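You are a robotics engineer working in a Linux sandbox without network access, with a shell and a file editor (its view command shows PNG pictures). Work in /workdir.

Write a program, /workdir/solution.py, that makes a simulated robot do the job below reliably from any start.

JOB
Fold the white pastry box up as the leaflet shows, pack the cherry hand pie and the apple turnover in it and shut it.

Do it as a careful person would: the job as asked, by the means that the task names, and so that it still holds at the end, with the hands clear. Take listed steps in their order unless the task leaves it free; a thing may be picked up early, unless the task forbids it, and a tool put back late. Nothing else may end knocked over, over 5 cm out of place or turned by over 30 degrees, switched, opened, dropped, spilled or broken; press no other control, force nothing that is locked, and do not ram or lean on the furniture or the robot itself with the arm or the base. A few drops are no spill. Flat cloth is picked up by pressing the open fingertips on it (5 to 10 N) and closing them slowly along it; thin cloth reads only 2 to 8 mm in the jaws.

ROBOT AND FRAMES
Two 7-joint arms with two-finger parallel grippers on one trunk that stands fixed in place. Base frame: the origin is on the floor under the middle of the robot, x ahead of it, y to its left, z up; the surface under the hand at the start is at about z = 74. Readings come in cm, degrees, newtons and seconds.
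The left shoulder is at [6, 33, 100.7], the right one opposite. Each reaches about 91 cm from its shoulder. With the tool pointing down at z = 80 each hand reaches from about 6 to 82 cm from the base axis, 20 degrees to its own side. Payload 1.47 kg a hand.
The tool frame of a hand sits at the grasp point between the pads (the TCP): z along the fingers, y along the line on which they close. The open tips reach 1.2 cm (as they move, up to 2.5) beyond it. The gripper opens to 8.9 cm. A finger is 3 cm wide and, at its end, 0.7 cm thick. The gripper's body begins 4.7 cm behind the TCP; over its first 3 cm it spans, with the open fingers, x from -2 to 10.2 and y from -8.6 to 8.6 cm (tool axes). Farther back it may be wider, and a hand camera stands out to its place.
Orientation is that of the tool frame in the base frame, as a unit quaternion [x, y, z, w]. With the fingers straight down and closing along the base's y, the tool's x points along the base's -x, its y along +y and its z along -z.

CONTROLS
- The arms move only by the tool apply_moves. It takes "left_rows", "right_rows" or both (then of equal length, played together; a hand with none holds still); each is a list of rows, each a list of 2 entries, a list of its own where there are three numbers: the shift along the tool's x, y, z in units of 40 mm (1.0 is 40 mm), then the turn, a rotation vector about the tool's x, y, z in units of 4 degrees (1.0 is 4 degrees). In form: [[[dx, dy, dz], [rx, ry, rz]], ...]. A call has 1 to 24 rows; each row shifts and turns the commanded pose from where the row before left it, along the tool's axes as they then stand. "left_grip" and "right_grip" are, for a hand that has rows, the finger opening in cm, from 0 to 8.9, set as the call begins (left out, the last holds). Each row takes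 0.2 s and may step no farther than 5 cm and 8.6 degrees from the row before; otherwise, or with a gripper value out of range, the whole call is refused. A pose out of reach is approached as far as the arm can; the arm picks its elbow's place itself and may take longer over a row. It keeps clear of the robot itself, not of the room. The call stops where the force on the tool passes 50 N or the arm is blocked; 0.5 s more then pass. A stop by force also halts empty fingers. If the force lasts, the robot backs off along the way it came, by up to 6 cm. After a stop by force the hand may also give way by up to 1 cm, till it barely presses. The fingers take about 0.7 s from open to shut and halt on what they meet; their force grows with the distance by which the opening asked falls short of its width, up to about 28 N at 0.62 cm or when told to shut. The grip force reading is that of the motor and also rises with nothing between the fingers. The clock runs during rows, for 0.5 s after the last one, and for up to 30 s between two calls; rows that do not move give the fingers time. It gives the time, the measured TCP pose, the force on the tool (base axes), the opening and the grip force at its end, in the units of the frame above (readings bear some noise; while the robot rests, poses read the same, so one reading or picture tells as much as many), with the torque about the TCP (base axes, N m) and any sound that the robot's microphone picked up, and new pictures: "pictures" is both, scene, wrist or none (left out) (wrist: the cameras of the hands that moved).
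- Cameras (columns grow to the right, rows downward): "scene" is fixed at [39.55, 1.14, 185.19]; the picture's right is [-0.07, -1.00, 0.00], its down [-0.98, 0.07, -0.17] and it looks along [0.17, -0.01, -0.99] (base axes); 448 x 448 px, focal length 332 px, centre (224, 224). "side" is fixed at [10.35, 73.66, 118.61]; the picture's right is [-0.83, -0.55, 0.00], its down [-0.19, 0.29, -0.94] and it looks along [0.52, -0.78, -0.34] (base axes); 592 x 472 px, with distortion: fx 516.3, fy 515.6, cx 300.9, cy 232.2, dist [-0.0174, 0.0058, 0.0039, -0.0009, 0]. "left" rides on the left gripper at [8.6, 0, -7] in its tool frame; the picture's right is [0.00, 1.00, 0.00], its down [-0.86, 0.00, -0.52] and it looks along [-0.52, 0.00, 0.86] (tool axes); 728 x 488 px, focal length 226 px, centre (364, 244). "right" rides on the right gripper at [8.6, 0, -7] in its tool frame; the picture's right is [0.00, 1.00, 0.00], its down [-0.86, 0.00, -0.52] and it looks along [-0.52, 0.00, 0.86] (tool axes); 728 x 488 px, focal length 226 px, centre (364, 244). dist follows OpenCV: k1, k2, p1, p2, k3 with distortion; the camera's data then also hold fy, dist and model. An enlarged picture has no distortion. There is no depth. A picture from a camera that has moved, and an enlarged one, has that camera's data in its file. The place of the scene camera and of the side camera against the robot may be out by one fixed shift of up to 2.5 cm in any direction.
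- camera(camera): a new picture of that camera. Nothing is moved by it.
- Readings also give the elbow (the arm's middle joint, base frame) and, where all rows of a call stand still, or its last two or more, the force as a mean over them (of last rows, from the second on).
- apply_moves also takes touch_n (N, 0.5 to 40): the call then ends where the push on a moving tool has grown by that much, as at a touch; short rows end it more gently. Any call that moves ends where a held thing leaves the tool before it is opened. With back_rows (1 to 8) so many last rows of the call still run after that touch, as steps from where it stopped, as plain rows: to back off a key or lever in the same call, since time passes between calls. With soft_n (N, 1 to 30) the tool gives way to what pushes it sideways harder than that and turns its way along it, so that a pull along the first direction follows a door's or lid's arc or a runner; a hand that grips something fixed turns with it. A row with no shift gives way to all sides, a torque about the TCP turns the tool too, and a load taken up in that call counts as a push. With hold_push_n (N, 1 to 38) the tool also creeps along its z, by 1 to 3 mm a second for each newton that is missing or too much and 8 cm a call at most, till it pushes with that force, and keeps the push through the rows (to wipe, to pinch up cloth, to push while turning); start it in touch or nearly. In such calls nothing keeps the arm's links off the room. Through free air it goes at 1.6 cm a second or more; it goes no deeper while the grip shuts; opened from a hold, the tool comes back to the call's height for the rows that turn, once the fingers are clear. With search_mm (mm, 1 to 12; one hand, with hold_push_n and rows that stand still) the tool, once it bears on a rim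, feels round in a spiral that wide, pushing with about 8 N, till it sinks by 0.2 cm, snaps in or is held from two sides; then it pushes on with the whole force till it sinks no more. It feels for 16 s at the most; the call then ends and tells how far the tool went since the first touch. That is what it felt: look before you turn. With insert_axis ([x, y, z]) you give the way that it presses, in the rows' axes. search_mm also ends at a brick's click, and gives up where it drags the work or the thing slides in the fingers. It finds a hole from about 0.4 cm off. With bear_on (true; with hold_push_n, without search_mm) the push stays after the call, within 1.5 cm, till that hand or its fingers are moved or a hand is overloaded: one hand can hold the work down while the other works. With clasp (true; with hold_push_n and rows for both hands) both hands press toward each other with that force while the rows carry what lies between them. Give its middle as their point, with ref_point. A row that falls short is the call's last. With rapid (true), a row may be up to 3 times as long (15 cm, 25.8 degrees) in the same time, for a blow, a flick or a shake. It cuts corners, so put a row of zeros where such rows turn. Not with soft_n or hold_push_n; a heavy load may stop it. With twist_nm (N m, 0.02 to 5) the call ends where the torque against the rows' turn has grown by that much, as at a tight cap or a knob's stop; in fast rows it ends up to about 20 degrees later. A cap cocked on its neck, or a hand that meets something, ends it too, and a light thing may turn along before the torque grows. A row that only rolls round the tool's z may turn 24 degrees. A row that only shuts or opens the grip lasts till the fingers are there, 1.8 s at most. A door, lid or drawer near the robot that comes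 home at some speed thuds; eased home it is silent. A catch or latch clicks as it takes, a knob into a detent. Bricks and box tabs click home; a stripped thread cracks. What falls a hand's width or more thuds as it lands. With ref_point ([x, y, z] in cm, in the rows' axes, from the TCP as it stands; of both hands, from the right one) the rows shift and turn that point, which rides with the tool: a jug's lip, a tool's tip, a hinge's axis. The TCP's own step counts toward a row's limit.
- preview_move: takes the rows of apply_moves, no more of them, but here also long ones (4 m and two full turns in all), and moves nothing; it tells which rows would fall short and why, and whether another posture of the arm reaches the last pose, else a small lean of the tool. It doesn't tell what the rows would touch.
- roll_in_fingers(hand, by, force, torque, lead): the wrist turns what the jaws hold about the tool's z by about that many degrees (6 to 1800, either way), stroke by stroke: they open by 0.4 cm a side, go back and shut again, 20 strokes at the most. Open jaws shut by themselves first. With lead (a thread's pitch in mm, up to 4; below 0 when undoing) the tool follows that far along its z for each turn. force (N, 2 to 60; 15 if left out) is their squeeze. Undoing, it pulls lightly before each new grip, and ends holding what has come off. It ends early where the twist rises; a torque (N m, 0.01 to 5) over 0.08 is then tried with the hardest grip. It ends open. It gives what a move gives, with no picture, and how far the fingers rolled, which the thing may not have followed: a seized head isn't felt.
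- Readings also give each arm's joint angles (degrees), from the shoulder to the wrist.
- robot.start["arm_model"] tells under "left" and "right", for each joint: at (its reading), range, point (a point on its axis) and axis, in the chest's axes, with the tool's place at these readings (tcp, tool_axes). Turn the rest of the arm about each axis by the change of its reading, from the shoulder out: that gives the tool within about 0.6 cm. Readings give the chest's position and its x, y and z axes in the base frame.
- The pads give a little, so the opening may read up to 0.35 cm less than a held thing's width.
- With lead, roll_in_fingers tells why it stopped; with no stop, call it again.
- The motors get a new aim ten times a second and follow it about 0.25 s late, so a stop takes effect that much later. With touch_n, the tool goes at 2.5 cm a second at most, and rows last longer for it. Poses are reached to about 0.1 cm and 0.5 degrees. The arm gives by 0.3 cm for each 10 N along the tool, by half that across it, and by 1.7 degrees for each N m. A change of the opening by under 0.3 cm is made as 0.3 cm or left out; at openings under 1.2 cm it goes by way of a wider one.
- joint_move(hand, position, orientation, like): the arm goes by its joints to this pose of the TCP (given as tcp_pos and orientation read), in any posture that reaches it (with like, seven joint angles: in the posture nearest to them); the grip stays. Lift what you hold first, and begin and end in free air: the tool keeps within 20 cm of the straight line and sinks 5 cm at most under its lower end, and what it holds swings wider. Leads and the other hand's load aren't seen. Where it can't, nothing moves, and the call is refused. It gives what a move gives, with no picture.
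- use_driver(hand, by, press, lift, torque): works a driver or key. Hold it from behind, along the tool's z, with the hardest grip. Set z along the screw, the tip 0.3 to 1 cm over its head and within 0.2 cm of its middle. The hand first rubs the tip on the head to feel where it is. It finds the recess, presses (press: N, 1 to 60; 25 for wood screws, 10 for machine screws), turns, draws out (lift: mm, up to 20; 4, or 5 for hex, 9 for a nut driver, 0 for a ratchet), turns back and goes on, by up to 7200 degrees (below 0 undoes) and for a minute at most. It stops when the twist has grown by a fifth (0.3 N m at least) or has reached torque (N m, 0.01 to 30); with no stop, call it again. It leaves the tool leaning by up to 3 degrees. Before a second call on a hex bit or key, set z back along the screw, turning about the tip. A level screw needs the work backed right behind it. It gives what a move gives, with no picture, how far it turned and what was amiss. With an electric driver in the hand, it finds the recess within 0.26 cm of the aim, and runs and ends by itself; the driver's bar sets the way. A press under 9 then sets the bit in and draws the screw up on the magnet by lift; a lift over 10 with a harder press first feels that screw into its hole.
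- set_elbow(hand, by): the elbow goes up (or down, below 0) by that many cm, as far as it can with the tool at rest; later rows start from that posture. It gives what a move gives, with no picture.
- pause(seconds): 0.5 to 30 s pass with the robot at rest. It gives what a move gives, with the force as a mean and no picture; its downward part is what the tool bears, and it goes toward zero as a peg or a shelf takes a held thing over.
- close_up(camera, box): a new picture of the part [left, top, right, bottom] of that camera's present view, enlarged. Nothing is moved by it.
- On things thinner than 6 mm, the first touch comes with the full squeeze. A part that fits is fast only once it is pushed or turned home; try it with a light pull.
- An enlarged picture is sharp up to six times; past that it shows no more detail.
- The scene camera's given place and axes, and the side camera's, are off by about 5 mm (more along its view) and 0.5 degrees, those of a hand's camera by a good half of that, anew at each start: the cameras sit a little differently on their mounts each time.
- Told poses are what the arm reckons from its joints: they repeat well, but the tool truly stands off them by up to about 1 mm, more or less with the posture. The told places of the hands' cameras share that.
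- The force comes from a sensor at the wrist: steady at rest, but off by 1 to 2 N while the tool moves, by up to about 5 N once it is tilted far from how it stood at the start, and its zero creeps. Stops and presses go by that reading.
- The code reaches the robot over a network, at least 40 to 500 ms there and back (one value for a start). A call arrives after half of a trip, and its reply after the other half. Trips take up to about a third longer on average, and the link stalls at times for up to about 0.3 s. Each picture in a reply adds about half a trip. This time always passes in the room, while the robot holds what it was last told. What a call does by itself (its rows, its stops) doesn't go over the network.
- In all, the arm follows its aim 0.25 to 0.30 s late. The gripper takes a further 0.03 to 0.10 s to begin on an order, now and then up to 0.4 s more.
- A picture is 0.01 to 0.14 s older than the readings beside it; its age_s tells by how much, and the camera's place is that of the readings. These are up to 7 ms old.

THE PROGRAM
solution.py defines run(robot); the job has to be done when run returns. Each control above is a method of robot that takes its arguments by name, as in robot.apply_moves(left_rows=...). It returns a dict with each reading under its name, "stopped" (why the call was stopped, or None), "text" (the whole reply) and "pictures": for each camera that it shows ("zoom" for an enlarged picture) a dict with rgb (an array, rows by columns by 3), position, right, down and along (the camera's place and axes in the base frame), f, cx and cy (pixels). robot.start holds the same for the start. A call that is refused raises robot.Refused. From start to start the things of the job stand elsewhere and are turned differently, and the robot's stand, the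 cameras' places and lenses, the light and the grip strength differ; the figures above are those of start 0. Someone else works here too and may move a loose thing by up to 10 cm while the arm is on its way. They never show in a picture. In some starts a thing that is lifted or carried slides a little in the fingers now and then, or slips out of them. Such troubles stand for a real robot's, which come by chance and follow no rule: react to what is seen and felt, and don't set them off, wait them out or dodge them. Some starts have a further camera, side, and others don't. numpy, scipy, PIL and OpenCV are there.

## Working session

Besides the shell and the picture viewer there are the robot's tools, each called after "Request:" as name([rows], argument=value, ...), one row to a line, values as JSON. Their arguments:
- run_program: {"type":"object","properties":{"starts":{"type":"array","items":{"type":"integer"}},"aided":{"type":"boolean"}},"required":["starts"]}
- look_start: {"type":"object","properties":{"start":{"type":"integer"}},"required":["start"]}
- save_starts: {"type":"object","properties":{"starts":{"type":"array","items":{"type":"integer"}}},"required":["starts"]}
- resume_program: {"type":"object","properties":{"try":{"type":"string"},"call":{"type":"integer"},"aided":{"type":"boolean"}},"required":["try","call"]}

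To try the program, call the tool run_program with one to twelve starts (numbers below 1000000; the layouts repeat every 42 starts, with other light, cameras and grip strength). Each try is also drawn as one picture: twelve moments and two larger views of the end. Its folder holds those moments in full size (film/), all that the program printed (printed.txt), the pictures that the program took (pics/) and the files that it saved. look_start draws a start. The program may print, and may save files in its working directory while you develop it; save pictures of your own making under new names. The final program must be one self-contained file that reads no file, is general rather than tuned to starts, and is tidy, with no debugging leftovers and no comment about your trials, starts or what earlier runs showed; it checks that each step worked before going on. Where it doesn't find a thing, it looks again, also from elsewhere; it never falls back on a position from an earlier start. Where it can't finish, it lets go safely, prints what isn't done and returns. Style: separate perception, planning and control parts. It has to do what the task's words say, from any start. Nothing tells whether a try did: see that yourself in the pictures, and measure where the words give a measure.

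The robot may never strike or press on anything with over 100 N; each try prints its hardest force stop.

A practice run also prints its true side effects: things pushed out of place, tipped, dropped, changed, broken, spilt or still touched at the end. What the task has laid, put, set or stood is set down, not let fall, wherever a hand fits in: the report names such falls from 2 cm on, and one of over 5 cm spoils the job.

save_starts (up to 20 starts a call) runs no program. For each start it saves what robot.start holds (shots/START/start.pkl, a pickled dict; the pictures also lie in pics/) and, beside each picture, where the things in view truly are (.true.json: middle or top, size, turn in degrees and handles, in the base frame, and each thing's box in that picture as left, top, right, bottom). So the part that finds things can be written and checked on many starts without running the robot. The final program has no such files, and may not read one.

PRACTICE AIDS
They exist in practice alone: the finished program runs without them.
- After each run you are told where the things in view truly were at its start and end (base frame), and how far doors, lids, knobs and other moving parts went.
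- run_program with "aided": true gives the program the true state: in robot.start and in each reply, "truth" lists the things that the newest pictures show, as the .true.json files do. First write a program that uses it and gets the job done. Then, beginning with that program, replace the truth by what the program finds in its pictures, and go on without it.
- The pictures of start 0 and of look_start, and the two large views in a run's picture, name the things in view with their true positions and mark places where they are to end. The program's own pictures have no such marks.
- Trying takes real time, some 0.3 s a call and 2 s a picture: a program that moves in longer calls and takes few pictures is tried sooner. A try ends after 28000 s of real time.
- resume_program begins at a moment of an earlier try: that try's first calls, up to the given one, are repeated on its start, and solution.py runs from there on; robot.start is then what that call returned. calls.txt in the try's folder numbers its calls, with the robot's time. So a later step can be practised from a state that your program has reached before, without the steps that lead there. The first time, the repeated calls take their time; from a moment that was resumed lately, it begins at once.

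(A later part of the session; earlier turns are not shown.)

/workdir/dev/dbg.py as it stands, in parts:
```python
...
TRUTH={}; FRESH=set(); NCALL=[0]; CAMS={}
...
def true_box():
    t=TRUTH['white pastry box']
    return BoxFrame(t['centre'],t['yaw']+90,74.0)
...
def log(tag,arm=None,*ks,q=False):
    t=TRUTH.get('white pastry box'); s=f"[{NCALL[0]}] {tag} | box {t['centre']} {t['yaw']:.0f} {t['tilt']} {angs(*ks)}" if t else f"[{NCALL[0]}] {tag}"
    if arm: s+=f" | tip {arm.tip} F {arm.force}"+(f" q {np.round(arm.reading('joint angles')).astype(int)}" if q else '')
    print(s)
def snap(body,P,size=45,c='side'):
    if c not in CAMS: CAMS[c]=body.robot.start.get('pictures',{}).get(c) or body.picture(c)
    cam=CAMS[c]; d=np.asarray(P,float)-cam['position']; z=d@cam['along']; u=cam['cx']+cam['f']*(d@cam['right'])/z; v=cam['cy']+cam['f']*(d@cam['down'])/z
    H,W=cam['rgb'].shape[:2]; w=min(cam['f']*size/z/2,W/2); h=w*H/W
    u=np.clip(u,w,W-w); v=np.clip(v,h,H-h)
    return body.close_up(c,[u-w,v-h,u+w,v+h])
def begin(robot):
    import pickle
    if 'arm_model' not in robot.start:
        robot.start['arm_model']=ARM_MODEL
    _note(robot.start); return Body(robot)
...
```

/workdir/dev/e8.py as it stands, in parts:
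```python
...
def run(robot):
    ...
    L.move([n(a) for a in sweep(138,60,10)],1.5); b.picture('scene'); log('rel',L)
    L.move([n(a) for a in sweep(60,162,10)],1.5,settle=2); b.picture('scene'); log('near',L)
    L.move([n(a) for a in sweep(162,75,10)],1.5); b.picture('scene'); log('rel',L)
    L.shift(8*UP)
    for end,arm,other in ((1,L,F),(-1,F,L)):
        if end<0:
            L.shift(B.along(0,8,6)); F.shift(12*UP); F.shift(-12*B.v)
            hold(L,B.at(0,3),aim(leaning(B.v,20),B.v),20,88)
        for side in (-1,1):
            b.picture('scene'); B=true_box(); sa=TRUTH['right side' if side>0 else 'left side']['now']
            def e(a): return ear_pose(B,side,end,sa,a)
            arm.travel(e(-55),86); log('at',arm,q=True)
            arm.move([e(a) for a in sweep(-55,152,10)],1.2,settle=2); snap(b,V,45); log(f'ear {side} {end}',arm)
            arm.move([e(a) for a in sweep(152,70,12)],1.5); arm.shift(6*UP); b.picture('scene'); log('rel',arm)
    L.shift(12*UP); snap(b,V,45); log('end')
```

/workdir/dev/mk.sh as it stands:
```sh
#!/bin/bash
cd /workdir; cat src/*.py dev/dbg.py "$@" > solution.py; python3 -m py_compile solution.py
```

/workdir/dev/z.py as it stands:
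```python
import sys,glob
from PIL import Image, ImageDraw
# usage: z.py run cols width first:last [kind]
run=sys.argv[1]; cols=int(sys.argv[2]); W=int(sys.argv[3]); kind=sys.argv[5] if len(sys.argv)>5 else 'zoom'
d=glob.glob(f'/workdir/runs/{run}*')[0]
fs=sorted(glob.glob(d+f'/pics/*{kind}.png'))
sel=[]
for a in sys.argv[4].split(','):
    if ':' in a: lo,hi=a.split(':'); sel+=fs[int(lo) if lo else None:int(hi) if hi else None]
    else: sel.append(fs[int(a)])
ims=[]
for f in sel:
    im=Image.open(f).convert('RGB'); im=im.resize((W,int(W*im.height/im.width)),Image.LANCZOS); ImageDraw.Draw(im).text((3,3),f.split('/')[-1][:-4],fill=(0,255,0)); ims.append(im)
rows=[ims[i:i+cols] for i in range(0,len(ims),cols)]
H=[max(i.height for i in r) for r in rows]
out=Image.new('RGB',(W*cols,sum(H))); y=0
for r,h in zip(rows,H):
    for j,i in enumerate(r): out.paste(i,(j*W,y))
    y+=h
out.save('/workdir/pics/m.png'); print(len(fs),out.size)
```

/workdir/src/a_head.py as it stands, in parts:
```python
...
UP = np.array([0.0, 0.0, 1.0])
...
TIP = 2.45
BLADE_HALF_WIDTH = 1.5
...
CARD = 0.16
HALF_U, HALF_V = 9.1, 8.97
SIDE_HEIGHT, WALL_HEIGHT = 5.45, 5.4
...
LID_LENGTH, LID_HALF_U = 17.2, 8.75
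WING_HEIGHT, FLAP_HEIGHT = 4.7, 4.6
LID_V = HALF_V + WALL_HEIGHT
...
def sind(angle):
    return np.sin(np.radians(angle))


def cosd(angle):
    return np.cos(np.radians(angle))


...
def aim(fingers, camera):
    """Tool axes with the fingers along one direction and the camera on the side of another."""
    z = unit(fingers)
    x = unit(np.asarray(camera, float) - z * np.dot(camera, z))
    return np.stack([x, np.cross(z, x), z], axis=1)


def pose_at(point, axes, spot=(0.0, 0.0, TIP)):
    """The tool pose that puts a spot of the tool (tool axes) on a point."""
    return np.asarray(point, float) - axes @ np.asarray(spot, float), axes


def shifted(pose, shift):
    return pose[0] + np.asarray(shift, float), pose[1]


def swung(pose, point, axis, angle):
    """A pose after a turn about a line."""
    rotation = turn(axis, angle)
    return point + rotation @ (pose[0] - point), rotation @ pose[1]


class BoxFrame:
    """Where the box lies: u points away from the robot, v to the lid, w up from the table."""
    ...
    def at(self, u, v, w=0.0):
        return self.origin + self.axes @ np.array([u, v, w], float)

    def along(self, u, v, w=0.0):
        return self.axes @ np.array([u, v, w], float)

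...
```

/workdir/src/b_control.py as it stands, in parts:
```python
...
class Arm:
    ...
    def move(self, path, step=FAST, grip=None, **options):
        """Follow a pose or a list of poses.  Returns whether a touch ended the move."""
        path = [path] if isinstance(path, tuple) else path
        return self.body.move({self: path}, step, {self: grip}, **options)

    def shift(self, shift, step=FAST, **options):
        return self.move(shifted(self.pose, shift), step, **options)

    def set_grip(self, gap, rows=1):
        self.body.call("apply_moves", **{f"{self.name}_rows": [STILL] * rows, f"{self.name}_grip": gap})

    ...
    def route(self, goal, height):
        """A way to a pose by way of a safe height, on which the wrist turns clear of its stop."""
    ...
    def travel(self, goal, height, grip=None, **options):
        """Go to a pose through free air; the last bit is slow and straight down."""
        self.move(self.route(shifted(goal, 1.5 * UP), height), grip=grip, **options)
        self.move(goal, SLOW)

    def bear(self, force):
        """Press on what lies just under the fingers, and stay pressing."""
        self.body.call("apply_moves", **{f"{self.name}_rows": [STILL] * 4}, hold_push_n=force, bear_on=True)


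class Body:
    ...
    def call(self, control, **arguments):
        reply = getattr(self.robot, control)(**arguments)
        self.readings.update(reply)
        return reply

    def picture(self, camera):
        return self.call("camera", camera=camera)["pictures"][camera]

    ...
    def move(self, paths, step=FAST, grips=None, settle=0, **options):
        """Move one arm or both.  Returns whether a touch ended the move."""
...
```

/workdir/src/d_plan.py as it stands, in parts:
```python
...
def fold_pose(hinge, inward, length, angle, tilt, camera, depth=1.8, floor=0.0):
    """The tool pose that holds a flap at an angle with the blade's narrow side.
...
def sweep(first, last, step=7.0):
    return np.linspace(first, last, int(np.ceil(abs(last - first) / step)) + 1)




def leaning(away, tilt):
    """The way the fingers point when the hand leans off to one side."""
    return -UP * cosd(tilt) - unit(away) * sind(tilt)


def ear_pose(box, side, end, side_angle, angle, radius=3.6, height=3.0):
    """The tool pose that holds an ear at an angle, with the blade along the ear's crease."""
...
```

Request:
resume_program(try="019_start4", call=231, aided=true)

```text
start 4: the program crashed; ended at 553 s after 39 calls; force stops 1, the hardest at 61 N; side effects: pie box lid is still touched; picture: runs/020_start4/film.png
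truly, at the start (base frame, cm): white pastry box middle [57.3, 5.6, 74.1], turned 1.0 degrees; cherry hand pie middle [65.4, 49.8, 75.0], turned 150.0 degrees; white pastry box inside top [57.3, 5.7, 74.2], turned 1.0 degrees; apple turnover middle [78.4, -24.9, 75.0], turned -129.0 degrees
truly, at the end (base frame, cm): white pastry box middle [41.4, -19.8, 74.2], turned -1.0 degrees; cherry hand pie middle [65.4, 49.8, 75.0], turned 150.0 degrees; apple turnover middle [78.4, -24.9, 75.0], turned -129.0 degrees; white pastry box lid middle [41.7, 3.2, 74.1], turned to 0.0 degrees (shut 90.0, open 0.0); white pastry box right lid wing middle [50.1, 3.5, 76.2], turned to 99.0 degrees (shut 90.0, open 0.0); white pastry box lid flap middle [41.8, 14.0, 74.1], turned to 0.5 degrees (shut 90.0, open 0.0); white pastry box back wall middle [41.5, -8.1, 74.1], turned to 0.7 degrees (shut 90.0, open 0.0); white pastry box left lid wing middle [33.0, 3.6, 76.3], turned to 92.8 degrees (shut 90.0, open 0.0); white pastry box right back ear middle [47.8, -10.6, 76.8], turned to 79.3 degrees (shut 90.0, open 0.0); white pastry box left back ear middle [35.2, -10.3, 76.8], turned to 76.9 degrees (shut 90.0, open 0.0); white pastry box right side middle [50.5, -19.9, 76.9], turned to 89.9 degrees (shut 90.0, open 0.0); white pastry box left side middle [32.3, -19.7, 76.9], turned to 89.9 degrees (shut 90.0, open 0.0); white pastry box inner wall middle [41.3, -28.2, 77.0], turned to 86.7 degrees (shut 90.0, open 0.0); white pastry box wall top middle [41.3, -28.5, 79.7], turned to 92.5 degrees (shut 90.0, open 0.0); white pastry box front wall middle [41.3, -28.8, 77.0], turned to 89.5 degrees (shut 90.0, open 0.0); white pastry box left front ear middle [35.1, -28.4, 77.0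], turned to 89.6 degrees (shut 90.0, open 0.0)
truly, parts that move: white pastry box left front ear turns from 90 (shut) to 0 (open) degrees: 89.6 at the start, 89.6 to 89.6 on the way, 89.6 at the end; white pastry box wall top turns from 90 (shut) to 0 (open) degrees: 95.3 at the start, 92.5 to 95.3 on the way, 92.5 at the end; white pastry box inner wall turns from 90 (shut) to 0 (open) degrees: 83.9 at the start, 83.9 to 86.7 on the way, 86.7 at the end; white pastry box front wall turns from 90 (shut) to 0 (open) degrees: 89.5 at the start, 89.5 to 89.9 on the way, 89.5 at the end; white pastry box left side turns from 90 (shut) to 0 (open) degrees: 89.9 at the start, 89.9 to 89.9 on the way, 89.9 at the end; white pastry box right side turns from 90 (shut) to 0 (open) degrees: 89.9 at the start, 89.9 to 89.9 on the way, 89.9 at the end; white pastry box left back ear turns from 90 (shut) to 0 (open) degrees: 77 at the start, 76.9 to 77 on the way, 76.9 at the end; white pastry box right back ear turns from 90 (shut) to 0 (open) degrees: 79.4 at the start, 79.3 to 79.4 on the way, 79.3 at the end
[9] moved | box [41.2, -20.0, 74.1] 0 0 LS=90 RS=90 LFE=90 LBE=77 RBE=79 FW=90 WT=92 IW=87 LID=-2
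[13] hold | box [41.4, -20.1, 74.2] 0 1 LS=90 RS=90 LFE=90 LBE=77 FW=90 WT=92 IW=87 RW=10 | tip [40.39  7.79 74.61] F [-3.   3.8 14.8] q [ 51  12 -17 143  56  24  73]
[19] far | box [41.2, -20.2, 74.2] 0 1 LS=90 RS=90 LBE=77 RBE=79 FW=90 WT=92 IW=87 RW=172 | tip [48.23  1.5  74.68] F [ 0.4 -0.3  3.8]
[22] rel | box [41.2, -20.2, 74.2] 0 1 LS=90 RS=90 LBE=77 RBE=79 FW=90 WT=92 IW=87 RW=99 | tip [52.86  1.37 84.24] F [-0.1  0.   0.1]
[28] hold | box [41.3, -20.0, 74.2] 0 1 LS=90 RS=90 LBE=77 RBE=79 FW=90 WT=92 IW=87 RW=99 | tip [43.5   0.27 74.17] F [-3.5 -4.9 14.9] q [ 35  22   4 128  15  24  26]
[30] L at | box [41.3, -20.0, 74.2] 0 1 LS=90 RS=90 LBE=77 RBE=79 FW=90 WT=92 IW=87 RW=99 | tip [25.36  7.56 72.3 ] F [ 0.1 -0.7  0.3] q [ 26   3  28 160 -76  18 126]
[33] near | box [41.4, -19.9, 74.2] -1 1 LS=90 RS=90 LBE=77 RBE=79 FW=90 WT=92 IW=87 LW=162 RW=99 | tip [34.44  7.52 74.63] F [-5.8  3.6 20.3]
[36] rel | box [41.4, -19.9, 74.2] -1 1 LS=90 RS=90 LBE=77 RBE=79 FW=90 WT=92 IW=87 LW=93 RW=99 | tip [30.11  7.54 85.32] F [ 0.  -0.6  0.1]
[38] L at | box [41.4, -19.9, 74.2] -1 1 LS=90 RS=90 LBE=77 RBE=79 FW=90 WT=92 IW=87 LW=93 RW=99 | tip [35.73 18.73 73.31] F [-12.5   4.5  33.2] q [ 42   2 -22 158  59  23  54]
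Traceback (most recent call last):
  File "solution.py", line 391, in run
    L.move([shifted(p(a,-6.4),-0.15*B.v) for a in sweep(0,50,5)]+[p(55,-3)]+[p(a,-1) for a in sweep(60,172,6)],1.0,settle=8); snap(b,V,45); log('flap',L)
    ~~~~~~^^^^^^^^^^^^^^^^^^^^^^^^^^^^^^^^^^^^^^^^^^^^^^^^^^^^^^^^^^^^^^^^^^^^^^^^^^^^^^^^^^^^^^^^^^^^^^^^^^^^^^^^^^^^^^^^^^
  File "solution.py", line 192, in move
    return self.body.move({self: path}, step, {self: grip}, **options)
           ~~~~~~~~~~~~~~^^^^^^^^^^^^^^^^^^^^^^^^^^^^^^^^^^^^^^^^^^^^^
  File "solution.py", line 283, in move
    raise Trouble(f"a move was stopped ({stopped})")
<run_path>.Trouble: a move was stopped (stopped in row 2 (left hand): the force on the tool passed its limit at 61 N (the readings are from after the stop); the commanded pose is now the measured one)
```

```bash
cd /workdir && cat > dev/e17.py <<'EOF'
def hold(arm,P,axes,N=15,h=88):
    arm.travel(pose_at(P+1.0*UP,axes),h,grip=0); arm.bear(N)
def carry(b,F,B,T):
    g=lambda X:(X.at(0,-8.75,5),aim(-UP,X.u))
    F.move(F.route(shifted(g(B),5*UP),86),grip=4); F.move(g(B),2); F.set_grip(0); F.move(g(T),1.5); F.set_grip(3); F.shift(6*UP)
def run(robot):
    b=begin(robot); b.picture('scene'); B=true_box(); F,L=b.right,b.left; V=B.at(0,20,4)
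    def p(a,u): return fold_pose(B.at(u,LID_V+LID_LENGTH,CARD/2),-B.v,FLAP_HEIGHT,a,np.interp(a,[90,140],[20,0]),-1,depth=1.3)
    L.travel(shifted(p(0,-7.3),1.5*B.v),86); log('L at',L,q=True)
    L.move([shifted(p(a,-7.3),-0.15*B.v) for a in sweep(0,50,5)]+[p(55,-3)]+[p(a,-1) for a in sweep(60,172,6)],1.0,settle=8); snap(b,V,45); log('flap',L)
    L.move([p(a,-1) for a in sweep(172,75,10)],1.5); L.shift(9*UP); F.shift(10*UP); b.picture('scene'); log('rel',L); B=true_box()
    carry(b,F,B,BoxFrame((47,-10),90,74)); snap(b,V,55); log('moved'); B=true_box(); V=B.at(0,8,8)
    hold(L,B.at(0,12.8),aim(leaning(B.v,20),B.u),12,88)
    c=UP; grip=(B.at(-HALF_U,-2,4.6), aim(-(c*cosd(30)-B.v*sind(30)),-B.v))
    F.move(F.route(shifted(grip,5*c),88),grip=4); F.move(grip,1.5); F.set_grip(0); log('pinch',F,q=True); print(F.gap)
    ax=np.cross(-B.v,UP); H=B.at(0,HALF_V,CARD/2)
    F.move([swung(grip,H,ax,a) for a in sweep(0,42,4)],1.2,settle=10); snap(b,V,55); log('T',F,q=True)
    F.move([swung(grip,H,ax,a) for a in sweep(42,20,4)],1.5); L.shift(B.along(0,4,14)); F.move([swung(grip,H,ax,a) for a in sweep(20,0,4)],1.5)
    F.set_grip(3); F.shift(7*c); snap(b,V,55); log('after T',F)
EOF
dev/mk.sh dev/e17.py
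```

```text
(no output)
```

Request:
resume_program(try="020_start4", call=267, aided=true)

```text
start 4: the program ran to its end; ended at 617 s after 32 calls; force stops 0; side effects: none; picture: runs/021_start4/film.png
truly, at the start (base frame, cm): white pastry box middle [57.3, 5.6, 74.1], turned 1.0 degrees; cherry hand pie middle [65.4, 49.8, 75.0], turned 150.0 degrees; white pastry box inside top [57.3, 5.7, 74.2], turned 1.0 degrees; apple turnover middle [78.4, -24.9, 75.0], turned -129.0 degrees
truly, at the end (base frame, cm): white pastry box middle [47.1, -10.1, 74.1], turned 0.0 degrees; cherry hand pie middle [65.4, 49.8, 75.0], turned 150.0 degrees; white pastry box inside top [47.1, -10.0, 74.2], turned 0.0 degrees; apple turnover middle [78.4, -24.9, 75.0], turned -129.0 degrees; white pastry box left side middle [38.0, -10.1, 76.8], turned to 89.5 degrees (shut 90.0, open 0.0); white pastry box left front ear middle [40.9, -18.9, 76.8], turned to 89.4 degrees (shut 90.0, open 0.0); white pastry box inner wall middle [47.1, -16.7, 78.7], turned to 69.0 degrees (shut 90.0, open 0.0); white pastry box wall top middle [47.1, -19.3, 79.7], turned to 50.6 degrees (shut 90.0, open 0.0); white pastry box left back ear middle [40.8, -0.8, 76.8], turned to 76.9 degrees (shut 90.0, open 0.0); white pastry box front wall middle [47.1, -19.3, 76.8], turned to 86.2 degrees (shut 90.0, open 0.0); white pastry box lid middle [47.1, 12.8, 75.5], turned to -2.0 degrees (shut 90.0, open 0.0); white pastry box right lid wing middle [55.5, 13.0, 77.7], turned to 98.9 degrees (shut 90.0, open 0.0); white pastry box left lid wing middle [38.4, 13.0, 77.7], turned to 92.7 degrees (shut 90.0, open 0.0); white pastry box back wall middle [47.1, 1.5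, 74.4], turned to 7.0 degrees (shut 90.0, open 0.0); white pastry box right back ear middle [53.5, -0.9, 76.9], turned to 79.0 degrees (shut 90.0, open 0.0); white pastry box lid flap middle [47.1, 20.8, 78.5], turned to 99.0 degrees (shut 90.0, open 0.0)
truly, parts that move: white pastry box left lid wing turns from 90 (shut) to 0 (open) degrees: 1.4 at the start, 1.4 to 161.5 on the way, 92.7 at the end; white pastry box right back ear turns from 90 (shut) to 0 (open) degrees: 79.4 at the start, 79 to 80.8 on the way, 79 at the end; white pastry box right lid wing turns from 90 (shut) to 0 (open) degrees: 9.9 at the start, 9.9 to 172 on the way, 98.9 at the end; white pastry box back wall turns from 90 (shut) to 0 (open) degrees: 1.5 at the start, 0.5 to 32.8 on the way, 7 at the end; white pastry box lid turns from 90 (shut) to 0 (open) degrees: -1.7 at the start, -2 to 5 on the way, -2 at the end; white pastry box right side turns from 90 (shut) to 0 (open) degrees: 89.9 at the start, 86.2 to 89.9 on the way, 86.4 at the end; white pastry box lid flap turns from 90 (shut) to 0 (open) degrees: 0.4 at the start, 0.4 to 170.9 on the way, 99 at the end; white pastry box left back ear turns from 90 (shut) to 0 (open) degrees: 77 at the start, 76.9 to 84.4 on the way, 76.9 at the end
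[3] L at | box [41.4, -19.9, 74.2] -1 1 LS=90 RS=90 LBE=77 RBE=79 FW=90 WT=92 IW=87 LW=93 RW=99 | tip [34.79 18.81 72.29] F [ 0.1 -1.2  0.2] q [ 45   4 -22 159  64  22  51]
[7] flap | box [41.4, -19.9, 74.2] -1 1 LS=90 RS=90 LBE=77 RBE=79 FW=90 WT=92 IW=87 FL=171 LW=93 RW=99 | tip [40.84  9.97 74.68] F [ 0.5 -0.9  1.8]
[11] rel | box [41.4, -19.9, 74.1] -1 0 LS=90 RS=90 LBE=77 RBE=79 FW=90 WT=92 IW=87 FL=99 LW=93 RW=99 | tip [41.   13.98 85.63] F [ 0.4 -1.2 -0.4]
[18] moved | box [47.1, -9.9, 74.1] 0 0 LS=90 RS=90 LBE=77 RBE=79 FW=90 WT=91 IW=88 LID=-2 FL=99 LW=93 RW=99
[24] pinch | box [47.2, -10.2, 74.3] 0 1 LS=89 RS=90 LBE=77 RBE=79 FW=90 WT=91 IW=88 FL=99 LW=93 RW=99 | tip [ 38.06 -10.65  76.52] F [0.9 0.1 0. ] q [ 31   3  -5 151  69  29  53]
0.2
[26] T | box [47.1, -8.1, 80.0] -2 38 LS=89 RS=86 LFE=89 LBE=84 RBE=81 FW=87 WT=51 IW=69 BW=33 LID=5 LW=93 RW=99 | tip [37.99 -6.96 82.1 ] F [-1.2 -3.3 -2.2] q [ 40   7   4 130 -12  54 143]
[32] after T | box [47.1, -10.1, 74.1] 0 0 LS=90 LFE=89 LBE=77 RBE=79 FW=86 WT=51 IW=69 BW=7 LID=-2 FL=99 LW=93 RW=99 | tip [ 37.88 -10.68  83.51] F [-0.1 -0.1 -0.3]
```

```bash
cd /workdir && grep -n '!!' runs/021_start4/printed.txt; python3 dev/z.py 021 2 700 -4:
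```

```text
4 (1400, 1124)
```

View /workdir/pics/m.png

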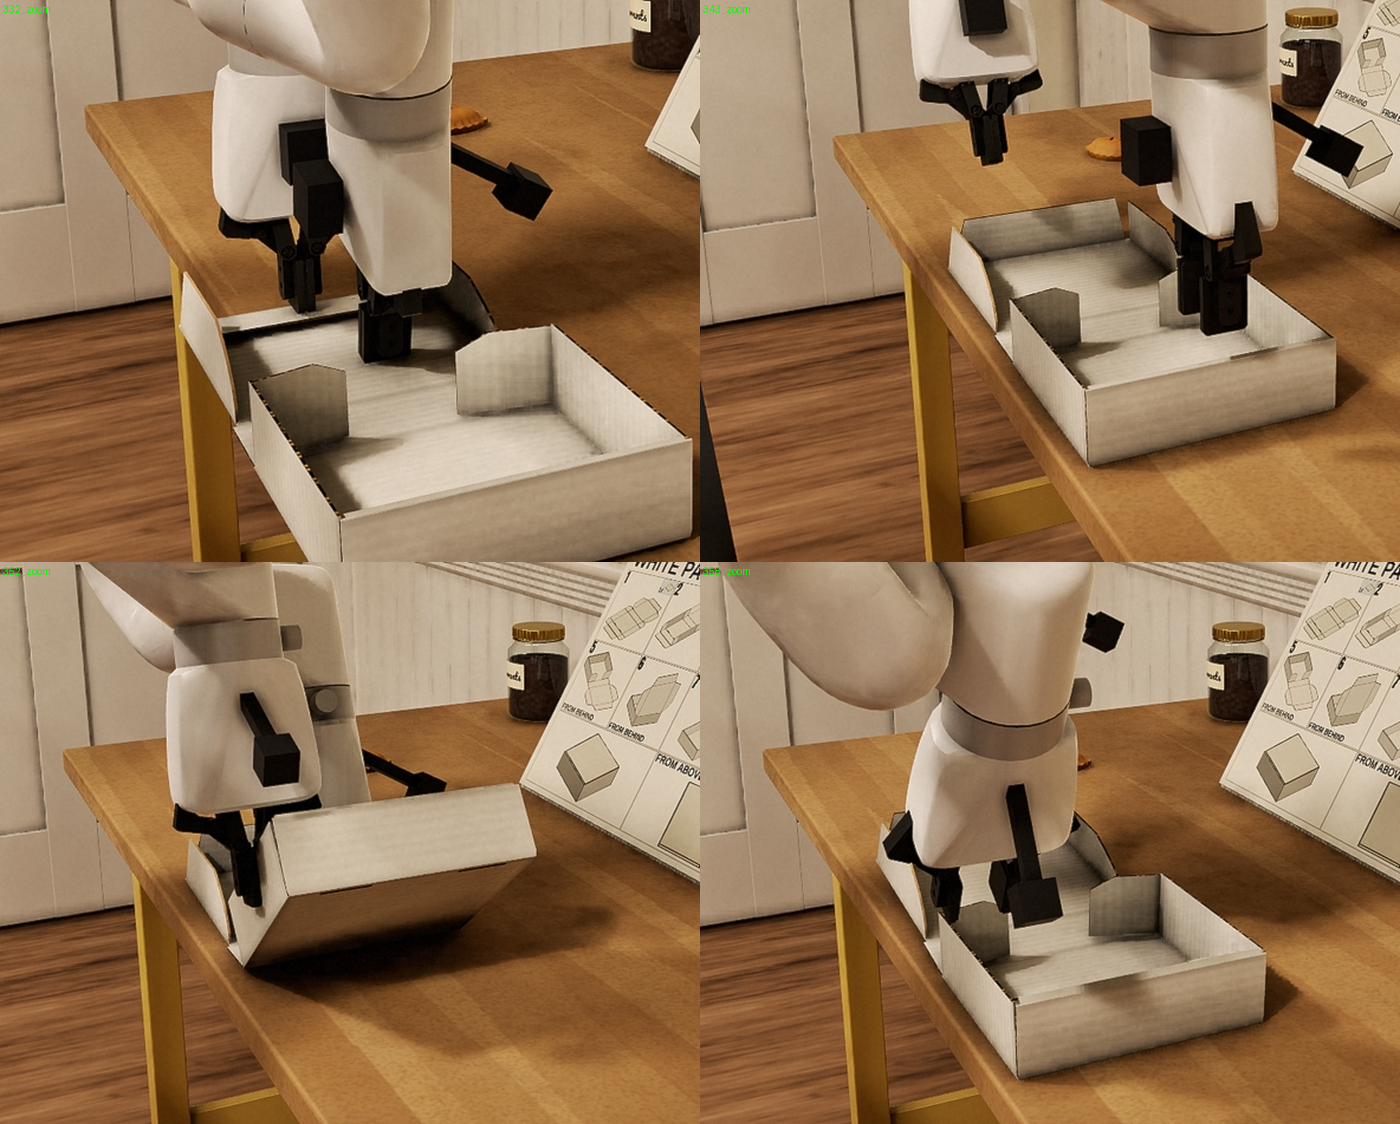

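```bash
cd /workdir && cat > dev/e18.py <<'EOF'
def hold(arm,P,axes,N=15,h=88):
    arm.travel(pose_at(P+1.0*UP,axes),h,grip=0); arm.bear(N)
def run(robot):
    b=begin(robot); b.picture('scene'); B=true_box(); F,L=b.right,b.left; V=B.at(0,4,8)
    K=('BW','LID','FL','LW','RW','LBE','RBE','WT','LS')
    hold(F,B.at(2,0),aim(leaning(-B.v,15),B.u),15,86); b.picture('scene'); B=true_box()
    def p(a,u): return fold_pose(B.at(u,HALF_V,CARD/2),-B.v,22.6,a,20,-1,depth=1.8)
    L.travel(shifted(p(0,-7.3),1.5*B.v),86); log('L at',L,q=True)
    L.move([shifted(p(a,-7.3),-0.15*B.v) for a in sweep(0,20,2)]+[p(22,-3)]+[p(a,0) for a in sweep(25,60,4)],1.2,settle=2); snap(b,V,55); log('60',L,*K)
    F.shift(8*UP); F.shift(B.along(0,-14,0)); F.travel(pose_at(B.at(0,-10.0,2.5),aim(leaning(-B.v,15),B.u)),85)
    L.move([p(a,0) for a in sweep(60,92,4)],1.2,settle=10); snap(b,V,55); log('90',L,*K)
    def c(a): return fold_pose(B.at(0,HALF_V,WALL_HEIGHT+0.1),-B.v,LID_LENGTH,90+a,np.interp(a,[0,70],[20,10]),-1,depth=3)
    for a0,a1 in ((2,30),(30,50),(50,65),(65,75),(75,83),(83,90)):
        L.move([c(a) for a in sweep(a0,a1,3)],1.0,settle=2); snap(b,V,40); log(f'lid {a1}',L,*K)
    L.shift(-0.5*UP,0.2); snap(b,V,40); log('press',L,*K)
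    L.shift(8*UP,1.0); snap(b,V,40); log('rel',L,*K)
    b.call('pause',seconds=10); snap(b,V,40); log('later',L,*K)
EOF
dev/mk.sh dev/e18.py
```

```text
(no output)
```

Request:
resume_program(try="021_start4", call=278, aided=true)

```text
start 4: the program crashed; ended at 605 s after 15 calls; force stops 1, the hardest at 58 N; side effects: none; picture: runs/022_start4/film.png
truly, at the start (base frame, cm): white pastry box middle [57.3, 5.6, 74.1], turned 1.0 degrees; cherry hand pie middle [65.4, 49.8, 75.0], turned 150.0 degrees; white pastry box inside top [57.3, 5.7, 74.2], turned 1.0 degrees; apple turnover middle [78.4, -24.9, 75.0], turned -129.0 degrees
truly, at the end (base frame, cm): white pastry box middle [41.6, -19.3, 74.1], turned 0.0 degrees; cherry hand pie middle [65.4, 49.8, 75.0], turned 150.0 degrees; white pastry box inside top [41.6, -19.1, 74.2], turned 0.0 degrees; apple turnover middle [78.4, -24.9, 75.0], turned -129.0 degrees; white pastry box wall top middle [41.6, -28.0, 79.5], turned to 92.4 degrees (shut 90.0, open 0.0); white pastry box front wall middle [41.6, -28.2, 76.8], turned to 89.5 degrees (shut 90.0, open 0.0); white pastry box inner wall middle [41.6, -27.7, 76.8], turned to 86.8 degrees (shut 90.0, open 0.0); white pastry box right front ear middle [47.7, -28.0, 76.8], turned to 89.6 degrees (shut 90.0, open 0.0); white pastry box left front ear middle [35.4, -28.0, 76.8], turned to 89.6 degrees (shut 90.0, open 0.0); white pastry box right side middle [50.7, -19.3, 76.8], turned to 89.5 degrees (shut 90.0, open 0.0); white pastry box left side middle [32.5, -19.2, 76.8], turned to 89.5 degrees (shut 90.0, open 0.0); white pastry box lid flap middle [41.8, 10.8, 80.7], turned to 98.7 degrees (shut 90.0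, open 0.0); white pastry box right lid wing middle [50.2, 3.2, 78.6], turned to 98.9 degrees (shut 90.0, open 0.0); white pastry box lid middle [41.8, 3.4, 76.5], turned to 12.2 degrees (shut 90.0, open 0.0); white pastry box left lid wing middle [33.1, 3.3, 78.6], turned to 92.7 degrees (shut 90.0, open 0.0); white pastry box right back ear middle [48.0, -10.1, 76.8], turned to 79.5 degrees (shut 90.0, open 0.0)
truly, parts that move: white pastry box lid turns from 90 (shut) to 0 (open) degrees: 0 at the start, -1.3 to 28.3 on the way, 12.2 at the end; white pastry box right lid wing turns from 90 (shut) to 0 (open) degrees: 99 at the start, 98.9 to 99 on the way, 98.9 at the end; white pastry box back wall turns from 90 (shut) to 0 (open) degrees: 0.7 at the start, 0.2 to 11.9 on the way, 0.2 at the end; white pastry box left lid wing turns from 90 (shut) to 0 (open) degrees: 92.8 at the start, 92.7 to 92.8 on the way, 92.7 at the end; white pastry box right back ear turns from 90 (shut) to 0 (open) degrees: 79.3 at the start, 79.3 to 79.7 on the way, 79.5 at the end; white pastry box left back ear turns from 90 (shut) to 0 (open) degrees: 76.9 at the start, 76.9 to 77.8 on the way, 77.2 at the end; white pastry box lid flap turns from 90 (shut) to 0 (open) degrees: 0.5 at the start, 0.5 to 170.9 on the way, 98.7 at the end; white pastry box right side turns from 90 (shut) to 0 (open) degrees: 89.9 at the start, 89.5 to 89.9 on the way, 89.5 at the end
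[7] L at | box [41.5, -19.8, 74.1] -1 0 LS=90 RS=90 LFE=90 LBE=77 RBE=79 FW=90 WT=92 IW=87 FL=99 LW=93 | tip [34.82 14.13 71.82] F [ 0.6 -0.8 -0.3] q [ 54   8 -23 155  71  22  53]
[11] 60 | box [41.6, -19.8, 74.1] -1 0 LS=89 LBE=77 RBE=80 WT=92 BW=0 LID=9 FL=99 RW=99 | tip [41.77  1.45 91.35] F [ 0.4 -0.4 -0.3]
Traceback (most recent call last):
  File "solution.py", line 378, in run
    F.shift(8*UP); F.shift(B.along(0,-14,0)); F.travel(pose_at(B.at(0,-10.0,2.5),aim(leaning(-B.v,15),B.u)),85)
                                              ~~~~~~~~^^^^^^^^^^^^^^^^^^^^^^^^^^^^^^^^^^^^^^^^^^^^^^^^^^^^^^^^^
  File "solution.py", line 225, in travel
    self.move(goal, SLOW)
    ~~~~~~~~~^^^^^^^^^^^^
  File "solution.py", line 192, in move
    return self.body.move({self: path}, step, {self: grip}, **options)
           ~~~~~~~~~~~~~~^^^^^^^^^^^^^^^^^^^^^^^^^^^^^^^^^^^^^^^^^^^^^
  File "solution.py", line 283, in move
    raise Trouble(f"a move was stopped ({stopped})")
<run_path>.Trouble: a move was stopped (stopped in row 3 (right hand): the force on the tool passed its limit at 58 N (the readings are from after the stop); the commanded pose is now the measured one)
```

```bash
cd /workdir && cat > dev/e19.py <<'EOF'
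def hold(arm,P,axes,N=15,h=88):
    arm.travel(pose_at(P+1.0*UP,axes),h,grip=0); arm.bear(N)
def face_pose(B,bw,lid,r,tilt,u=0):
    d=lambda a: B.v*cosd(a)+UP*sind(a)
    P=B.at(u,HALF_V,CARD/2)+WALL_HEIGHT*d(bw)+r*d(bw+lid)+CARD/2*d(bw+lid-90)
    return pose_at(P,aim(leaning(B.v,tilt),B.v),(-BLADE_HALF_WIDTH if bw+lid+tilt<180 else BLADE_HALF_WIDTH,0,TIP))
def run(robot):
    b=begin(robot); b.picture('scene'); B=true_box(); F,L=b.right,b.left; V=B.at(0,4,8)
    K=('BW','LID','FL','LW','RW','LBE','RBE','WT','LS')
    hold(F,B.at(1,-2),aim(leaning(-B.v,20),B.u),15,86); b.picture('scene'); B=true_box()
    grip=(B.at(-8.6,26,4.4), aim(leaning(B.v,35),-B.v))
    L.move(L.route(shifted(grip,5*UP),88),grip=4); L.move(grip,1.5); L.set_grip(0); log('pinch',L,q=True); print(L.gap)
    ax=np.cross(B.v,UP); H=B.at(0,HALF_V,CARD/2)
    L.move([swung(grip,H,ax,a) for a in sweep(0,65,4)],1.5,settle=10); snap(b,V,55); log('T',L,*K)
    L.move([swung(grip,H,ax,a) for a in sweep(65,35,4)],1.5); L.set_grip(4); L.shift(B.along(0,-1,9)); snap(b,V,55); log('rel',L,*K)
    L.shift(B.along(8,18,0),grip=0)
    def p(a): return fold_pose(B.at(0,HALF_V,CARD/2),-B.v,22.6,a,35,-1,depth=3.0)
    L.travel(shifted(p(28),2.5*B.v),95); log('L at',L,q=True)
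    L.move([p(a) for a in sweep(28,70,4)],1.2,settle=2); snap(b,V,55); log('70',L,*K)
    L.move([face_pose(B,a,3,14,30) for a in sweep(72,90,4)],1.2,settle=8); snap(b,V,55); log('90',L,*K)
    F.shift(9*UP); F.shift(B.along(0,-12,0)); F.travel(pose_at(B.at(0,-11.2,2.5),aim(leaning(-B.v,15),-B.v)),86)
    for a0,a1 in ((3,30),(30,50),(50,65),(65,75),(75,83),(83,90)):
        L.move([face_pose(B,90,a,14,np.interp(a,[0,60],[30,0])) for a in sweep(a0,a1,3)],1.0,settle=2); snap(b,V,40); log(f'lid {a1}',L,*K)
    L.shift(-0.4*UP,0.2); snap(b,V,40); log('press',L,*K)
    L.shift(8*UP,1.0); snap(b,V,40); log('rel',L,*K)
    b.call('pause',seconds=10); snap(b,V,40); log('later',L,*K)
EOF
dev/mk.sh dev/e19.py
```

```text
(no output)
```

Request:
resume_program(try="021_start4", call=285, aided=true)

```text
start 4: the program ran to its end; ended at 694 s after 48 calls; force stops 0; side effects: none; picture: runs/023_start4/film.png
truly, at the start (base frame, cm): white pastry box middle [57.3, 5.6, 74.1], turned 1.0 degrees; cherry hand pie middle [65.4, 49.8, 75.0], turned 150.0 degrees; white pastry box inside top [57.3, 5.7, 74.2], turned 1.0 degrees; apple turnover middle [78.4, -24.9, 75.0], turned -129.0 degrees
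truly, at the end (base frame, cm): white pastry box middle [47.6, -10.0, 74.1], turned 0.0 degrees; cherry hand pie middle [65.4, 49.8, 75.0], turned 150.0 degrees; white pastry box inside top [47.6, -9.8, 74.2], turned 0.0 degrees; apple turnover middle [78.4, -24.9, 75.0], turned -129.0 degrees; white pastry box wall top middle [47.6, -18.7, 79.5], turned to 81.7 degrees (shut 90.0, open 0.0); white pastry box front wall middle [47.6, -19.0, 76.8], turned to 89.5 degrees (shut 90.0, open 0.0); white pastry box inner wall middle [47.6, -18.4, 76.9], turned to 97.5 degrees (shut 90.0, open 0.0); white pastry box left front ear middle [41.4, -18.7, 76.8], turned to 89.6 degrees (shut 90.0, open 0.0); white pastry box left side middle [38.5, -9.9, 76.8], turned to 88.8 degrees (shut 90.0, open 0.0); white pastry box right side middle [56.8, -10.0, 76.8], turned to 88.8 degrees (shut 90.0, open 0.0); white pastry box left back ear middle [41.3, -0.6, 76.8], turned to 77.4 degrees (shut 90.0, open 0.0); white pastry box right back ear middle [54.0, -0.8, 76.8], turned to 79.7 degrees (shut 90.0, open 0.0); white pastry box back wall middle [47.7, 1.7, 74.4], turned to 6.6 degrees (shut 90.0, open 0.0); white pastry box lid middle [47.7, 12.2, 78.3], turned to 18.3 degrees (shut 90.0, open 0.0); white pastry box left lid wing middle [38.9, 11.6, 80.5], turned to 89.2 degrees (shut 90.0, open 0.0); white pastry box right lid wing middle [56.1, 11.6, 80.4], turned to 98.9 degrees (shut 90.0, open 0.0)
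truly, parts that move: white pastry box right lid wing turns from 90 (shut) to 0 (open) degrees: 99 at the start, 98.9 to 99 on the way, 98.9 at the end; white pastry box lid flap turns from 90 (shut) to 0 (open) degrees: 99.1 at the start, 99 to 99.6 on the way, 99.6 at the end; white pastry box lid turns from 90 (shut) to 0 (open) degrees: -1.1 at the start, -1.8 to 50 on the way, 18.3 at the end; white pastry box back wall turns from 90 (shut) to 0 (open) degrees: 0.8 at the start, 0.8 to 24.8 on the way, 6.6 at the end; white pastry box right back ear turns from 90 (shut) to 0 (open) degrees: 79.3 at the start, 79.2 to 82.1 on the way, 79.7 at the end; white pastry box left lid wing turns from 90 (shut) to 0 (open) degrees: 92.8 at the start, 89.2 to 92.8 on the way, 89.2 at the end; white pastry box left back ear turns from 90 (shut) to 0 (open) degrees: 76.9 at the start, 76.9 to 81.9 on the way, 77.4 at the end; white pastry box right side turns from 90 (shut) to 0 (open) degrees: 89.9 at the start, 88.6 to 89.9 on the way, 88.8 at the end
[9] pinch | box [47.3, -9.9, 74.1] 0 0 LS=90 RS=90 LFE=90 LBE=77 RBE=79 FW=90 WT=91 IW=88 BW=2 LID=-2 FL=99 LW=90 | tip [38.6  14.71 76.48] F [-0.2  1.7 -1.3] q [ 106  -30  -98  157   20   15 -103]
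0.2
[13] T | box [47.6, -10.3, 75.1] 1 6 LS=88 LBE=82 RBE=82 WT=82 BW=25 LID=44 FL=99 LW=90 | tip [38.63  3.72 89.13] F [ 0.   1.6 -2.7]
[17] rel | box [47.7, -9.9, 74.1] 0 0 LS=89 LBE=77 RBE=80 WT=82 BW=4 LID=15 FL=99 LW=89 | tip [38.66  9.3  94.01] F [ 0.4 -0.8  0.1]
[21] L at | box [47.7, -9.9, 74.1] 0 0 LS=89 RS=89 LFE=90 LBE=77 RBE=80 FW=90 WT=82 IW=98 BW=4 LID=15 FL=99 LW=89 | tip [47.09 21.08 81.34] F [ 0.9 -0.6 -0.7] q [ 46  10 -47 136  56  54  48]
[24] 70 | box [47.7, -9.9, 74.1] 0 0 LS=89 LBE=77 RBE=80 WT=82 BW=6 LID=18 FL=100 LW=89 | tip [47.21  7.1  91.63] F [ 0.4 -0.6 -1.3]
[26] 90 | box [47.7, -9.9, 74.1] 0 0 LS=89 LBE=77 RBE=80 WT=82 BW=6 LID=18 LW=89 RW=99 | tip [47.24 -0.32 92.71] F [ 0.9 -0.5 -1. ]
[32] lid 30 | box [47.6, -10.0, 74.1] 0 0 LS=89 LBE=77 RBE=80 WT=82 BW=7 LID=18 LW=89 RW=99 | tip [47.17 -6.44 91.29] F [ 0.2 -0.6 -0.4]
[34] lid 50 | box [47.6, -10.0, 74.1] 0 0 LS=89 LBE=77 RBE=80 WT=82 BW=7 LID=18 LW=89 RW=99 | tip [ 47.24 -10.11  88.32] F [ 0.1 -0.4 -0.2]
[36] lid 65 | box [47.6, -10.0, 74.1] 0 0 LS=89 LBE=77 RBE=80 WT=82 BW=7 LID=18 LW=89 RW=99 | tip [ 47.18 -12.05  85.53] F [ 0.2 -0.6  0.1]
[38] lid 75 | box [47.6, -10.0, 74.1] 0 0 LS=89 LBE=77 RBE=80 WT=82 BW=7 LID=18 LW=89 RW=99 | tip [ 47.19 -12.9   83.15] F [ 0.2 -0.9  0.2]
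[40] lid 83 | box [47.6, -10.0, 74.1] 0 0 LS=89 LBE=77 RBE=80 WT=82 BW=7 LID=18 LW=89 RW=99 | tip [ 47.15 -13.38  81.26] F [ 0.3 -1.3  0. ]
[42] lid 90 | box [47.6, -10.0, 74.1] 0 0 LS=89 LBE=77 RBE=80 WT=82 BW=7 LID=18 LW=89 RW=99 | tip [ 47.66 -15.76  79.81] F [-3.1 16.6  6.1]
[44] press | box [47.6, -10.0, 74.1] 0 0 LS=89 LBE=77 RBE=80 WT=82 BW=7 LID=18 LW=89 RW=99 | tip [ 47.7  -15.91  79.65] F [-3.7 16.9  8.8]
   !! 45 left hand out of reach, approached as far as the arm can: row 6 (row 6: the arm would meet the other arm; short by 1.0 cm and 0.0 degrees)
[46] rel | box [47.6, -10.0, 74.1] 0 0 LS=89 LBE=77 RBE=80 WT=82 BW=7 LID=18 LW=89 RW=99 | tip [ 47.31 -16.56  83.94] F [-0.3  0.  -0.2]
[48] later | box [47.6, -10.0, 74.1] 0 0 LS=89 LBE=77 RBE=80 WT=82 BW=7 LID=18 LW=89 RW=99 | tip [ 47.31 -16.57  83.94] F [-0.2 -0.1 -0.1]
```

```bash
cd /workdir && python3 - <<'EOF'
s=open('/workdir/dev/e19.py').read()
s=s.replace('''    grip=(B.at(-8.6''','''    for side in (-1,1):
        def e(a): return ear_pose(B,side,1,90,a)
        L.travel(e(55),86)
        L.move([e(a) for a in sweep(55,168,10)],1.2,settle=10); snap(b,V,45); log(f'ear {side}',L,*K)
        L.move([e(a) for a in sweep(168,80,12)],1.5); L.shift(6*UP); b.picture('scene'); log('rel',L,*K)
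    B=true_box()
    grip=(B.at(-8.6''').replace("B.at(1,-2)","B.at(0,-3)")
s=s.replace("L.shift(B.along(0,-1,9)); snap(b,V,55); log('rel',L,*K)","L.shift(B.along(0,-1,9)); snap(b,V,55); log('rel',L,*K)\n    if TRUTH['back wall']['now']<20: return")
open('/workdir/dev/e20.py','w').write(s)
EOF
dev/mk.sh dev/e20.py
```

```text
(no output)
```

Request:
resume_program(try="021_start4", call=285, aided=true)

```text
start 4: the program ran to its end; ended at 650 s after 30 calls; force stops 0; side effects: pie box roll is still touched; picture: runs/024_start4/film.png
truly, at the start (base frame, cm): white pastry box middle [57.3, 5.6, 74.1], turned 1.0 degrees; cherry hand pie middle [65.4, 49.8, 75.0], turned 150.0 degrees; white pastry box inside top [57.3, 5.7, 74.2], turned 1.0 degrees; apple turnover middle [78.4, -24.9, 75.0], turned -129.0 degrees
truly, at the end (base frame, cm): white pastry box middle [47.5, -9.8, 74.1], turned 0.0 degrees; cherry hand pie middle [65.4, 49.8, 75.0], turned 150.0 degrees; white pastry box inside top [47.5, -9.7, 74.2], turned 0.0 degrees; apple turnover middle [78.4, -24.9, 75.0], turned -129.0 degrees; white pastry box inner wall middle [47.5, -18.2, 76.8], turned to 88.1 degrees (shut 90.0, open 0.0); white pastry box wall top middle [47.5, -18.5, 79.5], turned to 91.1 degrees (shut 90.0, open 0.0); white pastry box front wall middle [47.5, -18.7, 76.8], turned to 90.4 degrees (shut 90.0, open 0.0); white pastry box right front ear middle [53.6, -18.5, 76.8], turned to 90.0 degrees (shut 90.0, open 0.0); white pastry box right side middle [56.6, -9.8, 76.8], turned to 89.9 degrees (shut 90.0, open 0.0); white pastry box left side middle [38.3, -9.8, 76.8], turned to 89.9 degrees (shut 90.0, open 0.0); white pastry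 box right back ear middle [53.7, -1.4, 76.8], turned to 95.9 degrees (shut 90.0, open 0.0); white pastry box left back ear middle [41.2, -1.3, 76.8], turned to 95.3 degrees (shut 90.0, open 0.0); white pastry box back wall middle [47.4, 1.7, 74.9], turned to 18.1 degrees (shut 90.0, open 0.0); white pastry box left lid wing middle [38.7, 12.4, 80.3], turned to 89.4 degrees (shut 90.0, open 0.0); white pastry box lid flap middle [47.4, 19.9, 82.6], turned to 99.0 degrees (shut 90.0, open 0.0); white pastry box lid middle [47.4, 12.6, 78.2], turned to -2.0 degrees (shut 90.0, open 0.0)
truly, parts that move: white pastry box wall top turns from 90 (shut) to 0 (open) degrees: 91.2 at the start, 91.1 to 91.2 on the way, 91.1 at the end; white pastry box inner wall turns from 90 (shut) to 0 (open) degrees: 88.1 at the start, 88.1 to 88.1 on the way, 88.1 at the end; white pastry box front wall turns from 90 (shut) to 0 (open) degrees: 89.5 at the start, 89.5 to 90.5 on the way, 90.4 at the end; white pastry box left lid wing turns from 90 (shut) to 0 (open) degrees: 92.7 at the start, 89.4 to 92.7 on the way, 89.4 at the end; white pastry box lid flap turns from 90 (shut) to 0 (open) degrees: 99.1 at the start, 99 to 99.1 on the way, 99 at the end; white pastry box left side turns from 90 (shut) to 0 (open) degrees: 89.9 at the start, 89.9 to 89.9 on the way, 89.9 at the end; white pastry box right side turns from 90 (shut) to 0 (open) degrees: 89.9 at the start, 89.9 to 89.9 on the way, 89.9 at the end; white pastry box lid turns from 90 (shut) to 0 (open) degrees: -1.6 at the start, -2 to -0.5 on the way, -2 at the end
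[10] ear -1 | box [47.2, -9.9, 74.1] 0 0 LS=90 LBE=166 RBE=79 WT=91 BW=1 LID=-2 FL=99 LW=93 RW=99 | tip [40.61 -4.34 77.15] F [ 0.6 -0.5  0.3]
[13] rel | box [47.2, -9.9, 74.1] 0 0 LS=90 LBE=95 RBE=79 WT=91 BW=1 LID=-2 FL=99 LW=93 RW=99 | tip [41.37  0.99 83.09] F [ 0.4 -0.8  0.2]
[17] ear 1 | box [47.2, -9.9, 74.1] 0 0 LS=90 LBE=95 RBE=168 WT=91 BW=1 LID=-2 FL=99 LW=93 RW=99 | tip [53.83 -4.39 77.16] F [-0.2 -0.5  0.4]
[20] rel | box [47.2, -9.9, 74.1] 0 0 LS=90 LBE=95 RBE=96 WT=91 BW=1 LID=-2 FL=99 LW=93 RW=99 | tip [52.95  1.01 83.01] F [ 0.1 -0.7  0. ]
[23] pinch | box [47.3, -9.9, 74.1] 0 0 LS=90 RS=90 LBE=95 RBE=96 FW=90 WT=91 IW=88 FL=99 LW=90 RW=99 | tip [38.56 14.62 76.43] F [ 0.2  0.2 -1. ] q [  37    4  -22  152   71   38 -138]
0.2
[26] T | box [47.5, -9.7, 74.1] 0 0 LS=90 LBE=95 RBE=96 WT=91 BW=66 LID=-1 FL=99 LW=91 RW=99 | tip [38.73  3.65 89.27] F [-1.   1.3  0.4]
[30] rel | box [47.5, -9.8, 74.1] 0 0 LS=90 LBE=95 RBE=96 WT=91 BW=18 LID=-2 FL=99 LW=89 RW=99 | tip [38.62  9.54 93.82] F [ 0.3 -0.7  0.1]
```

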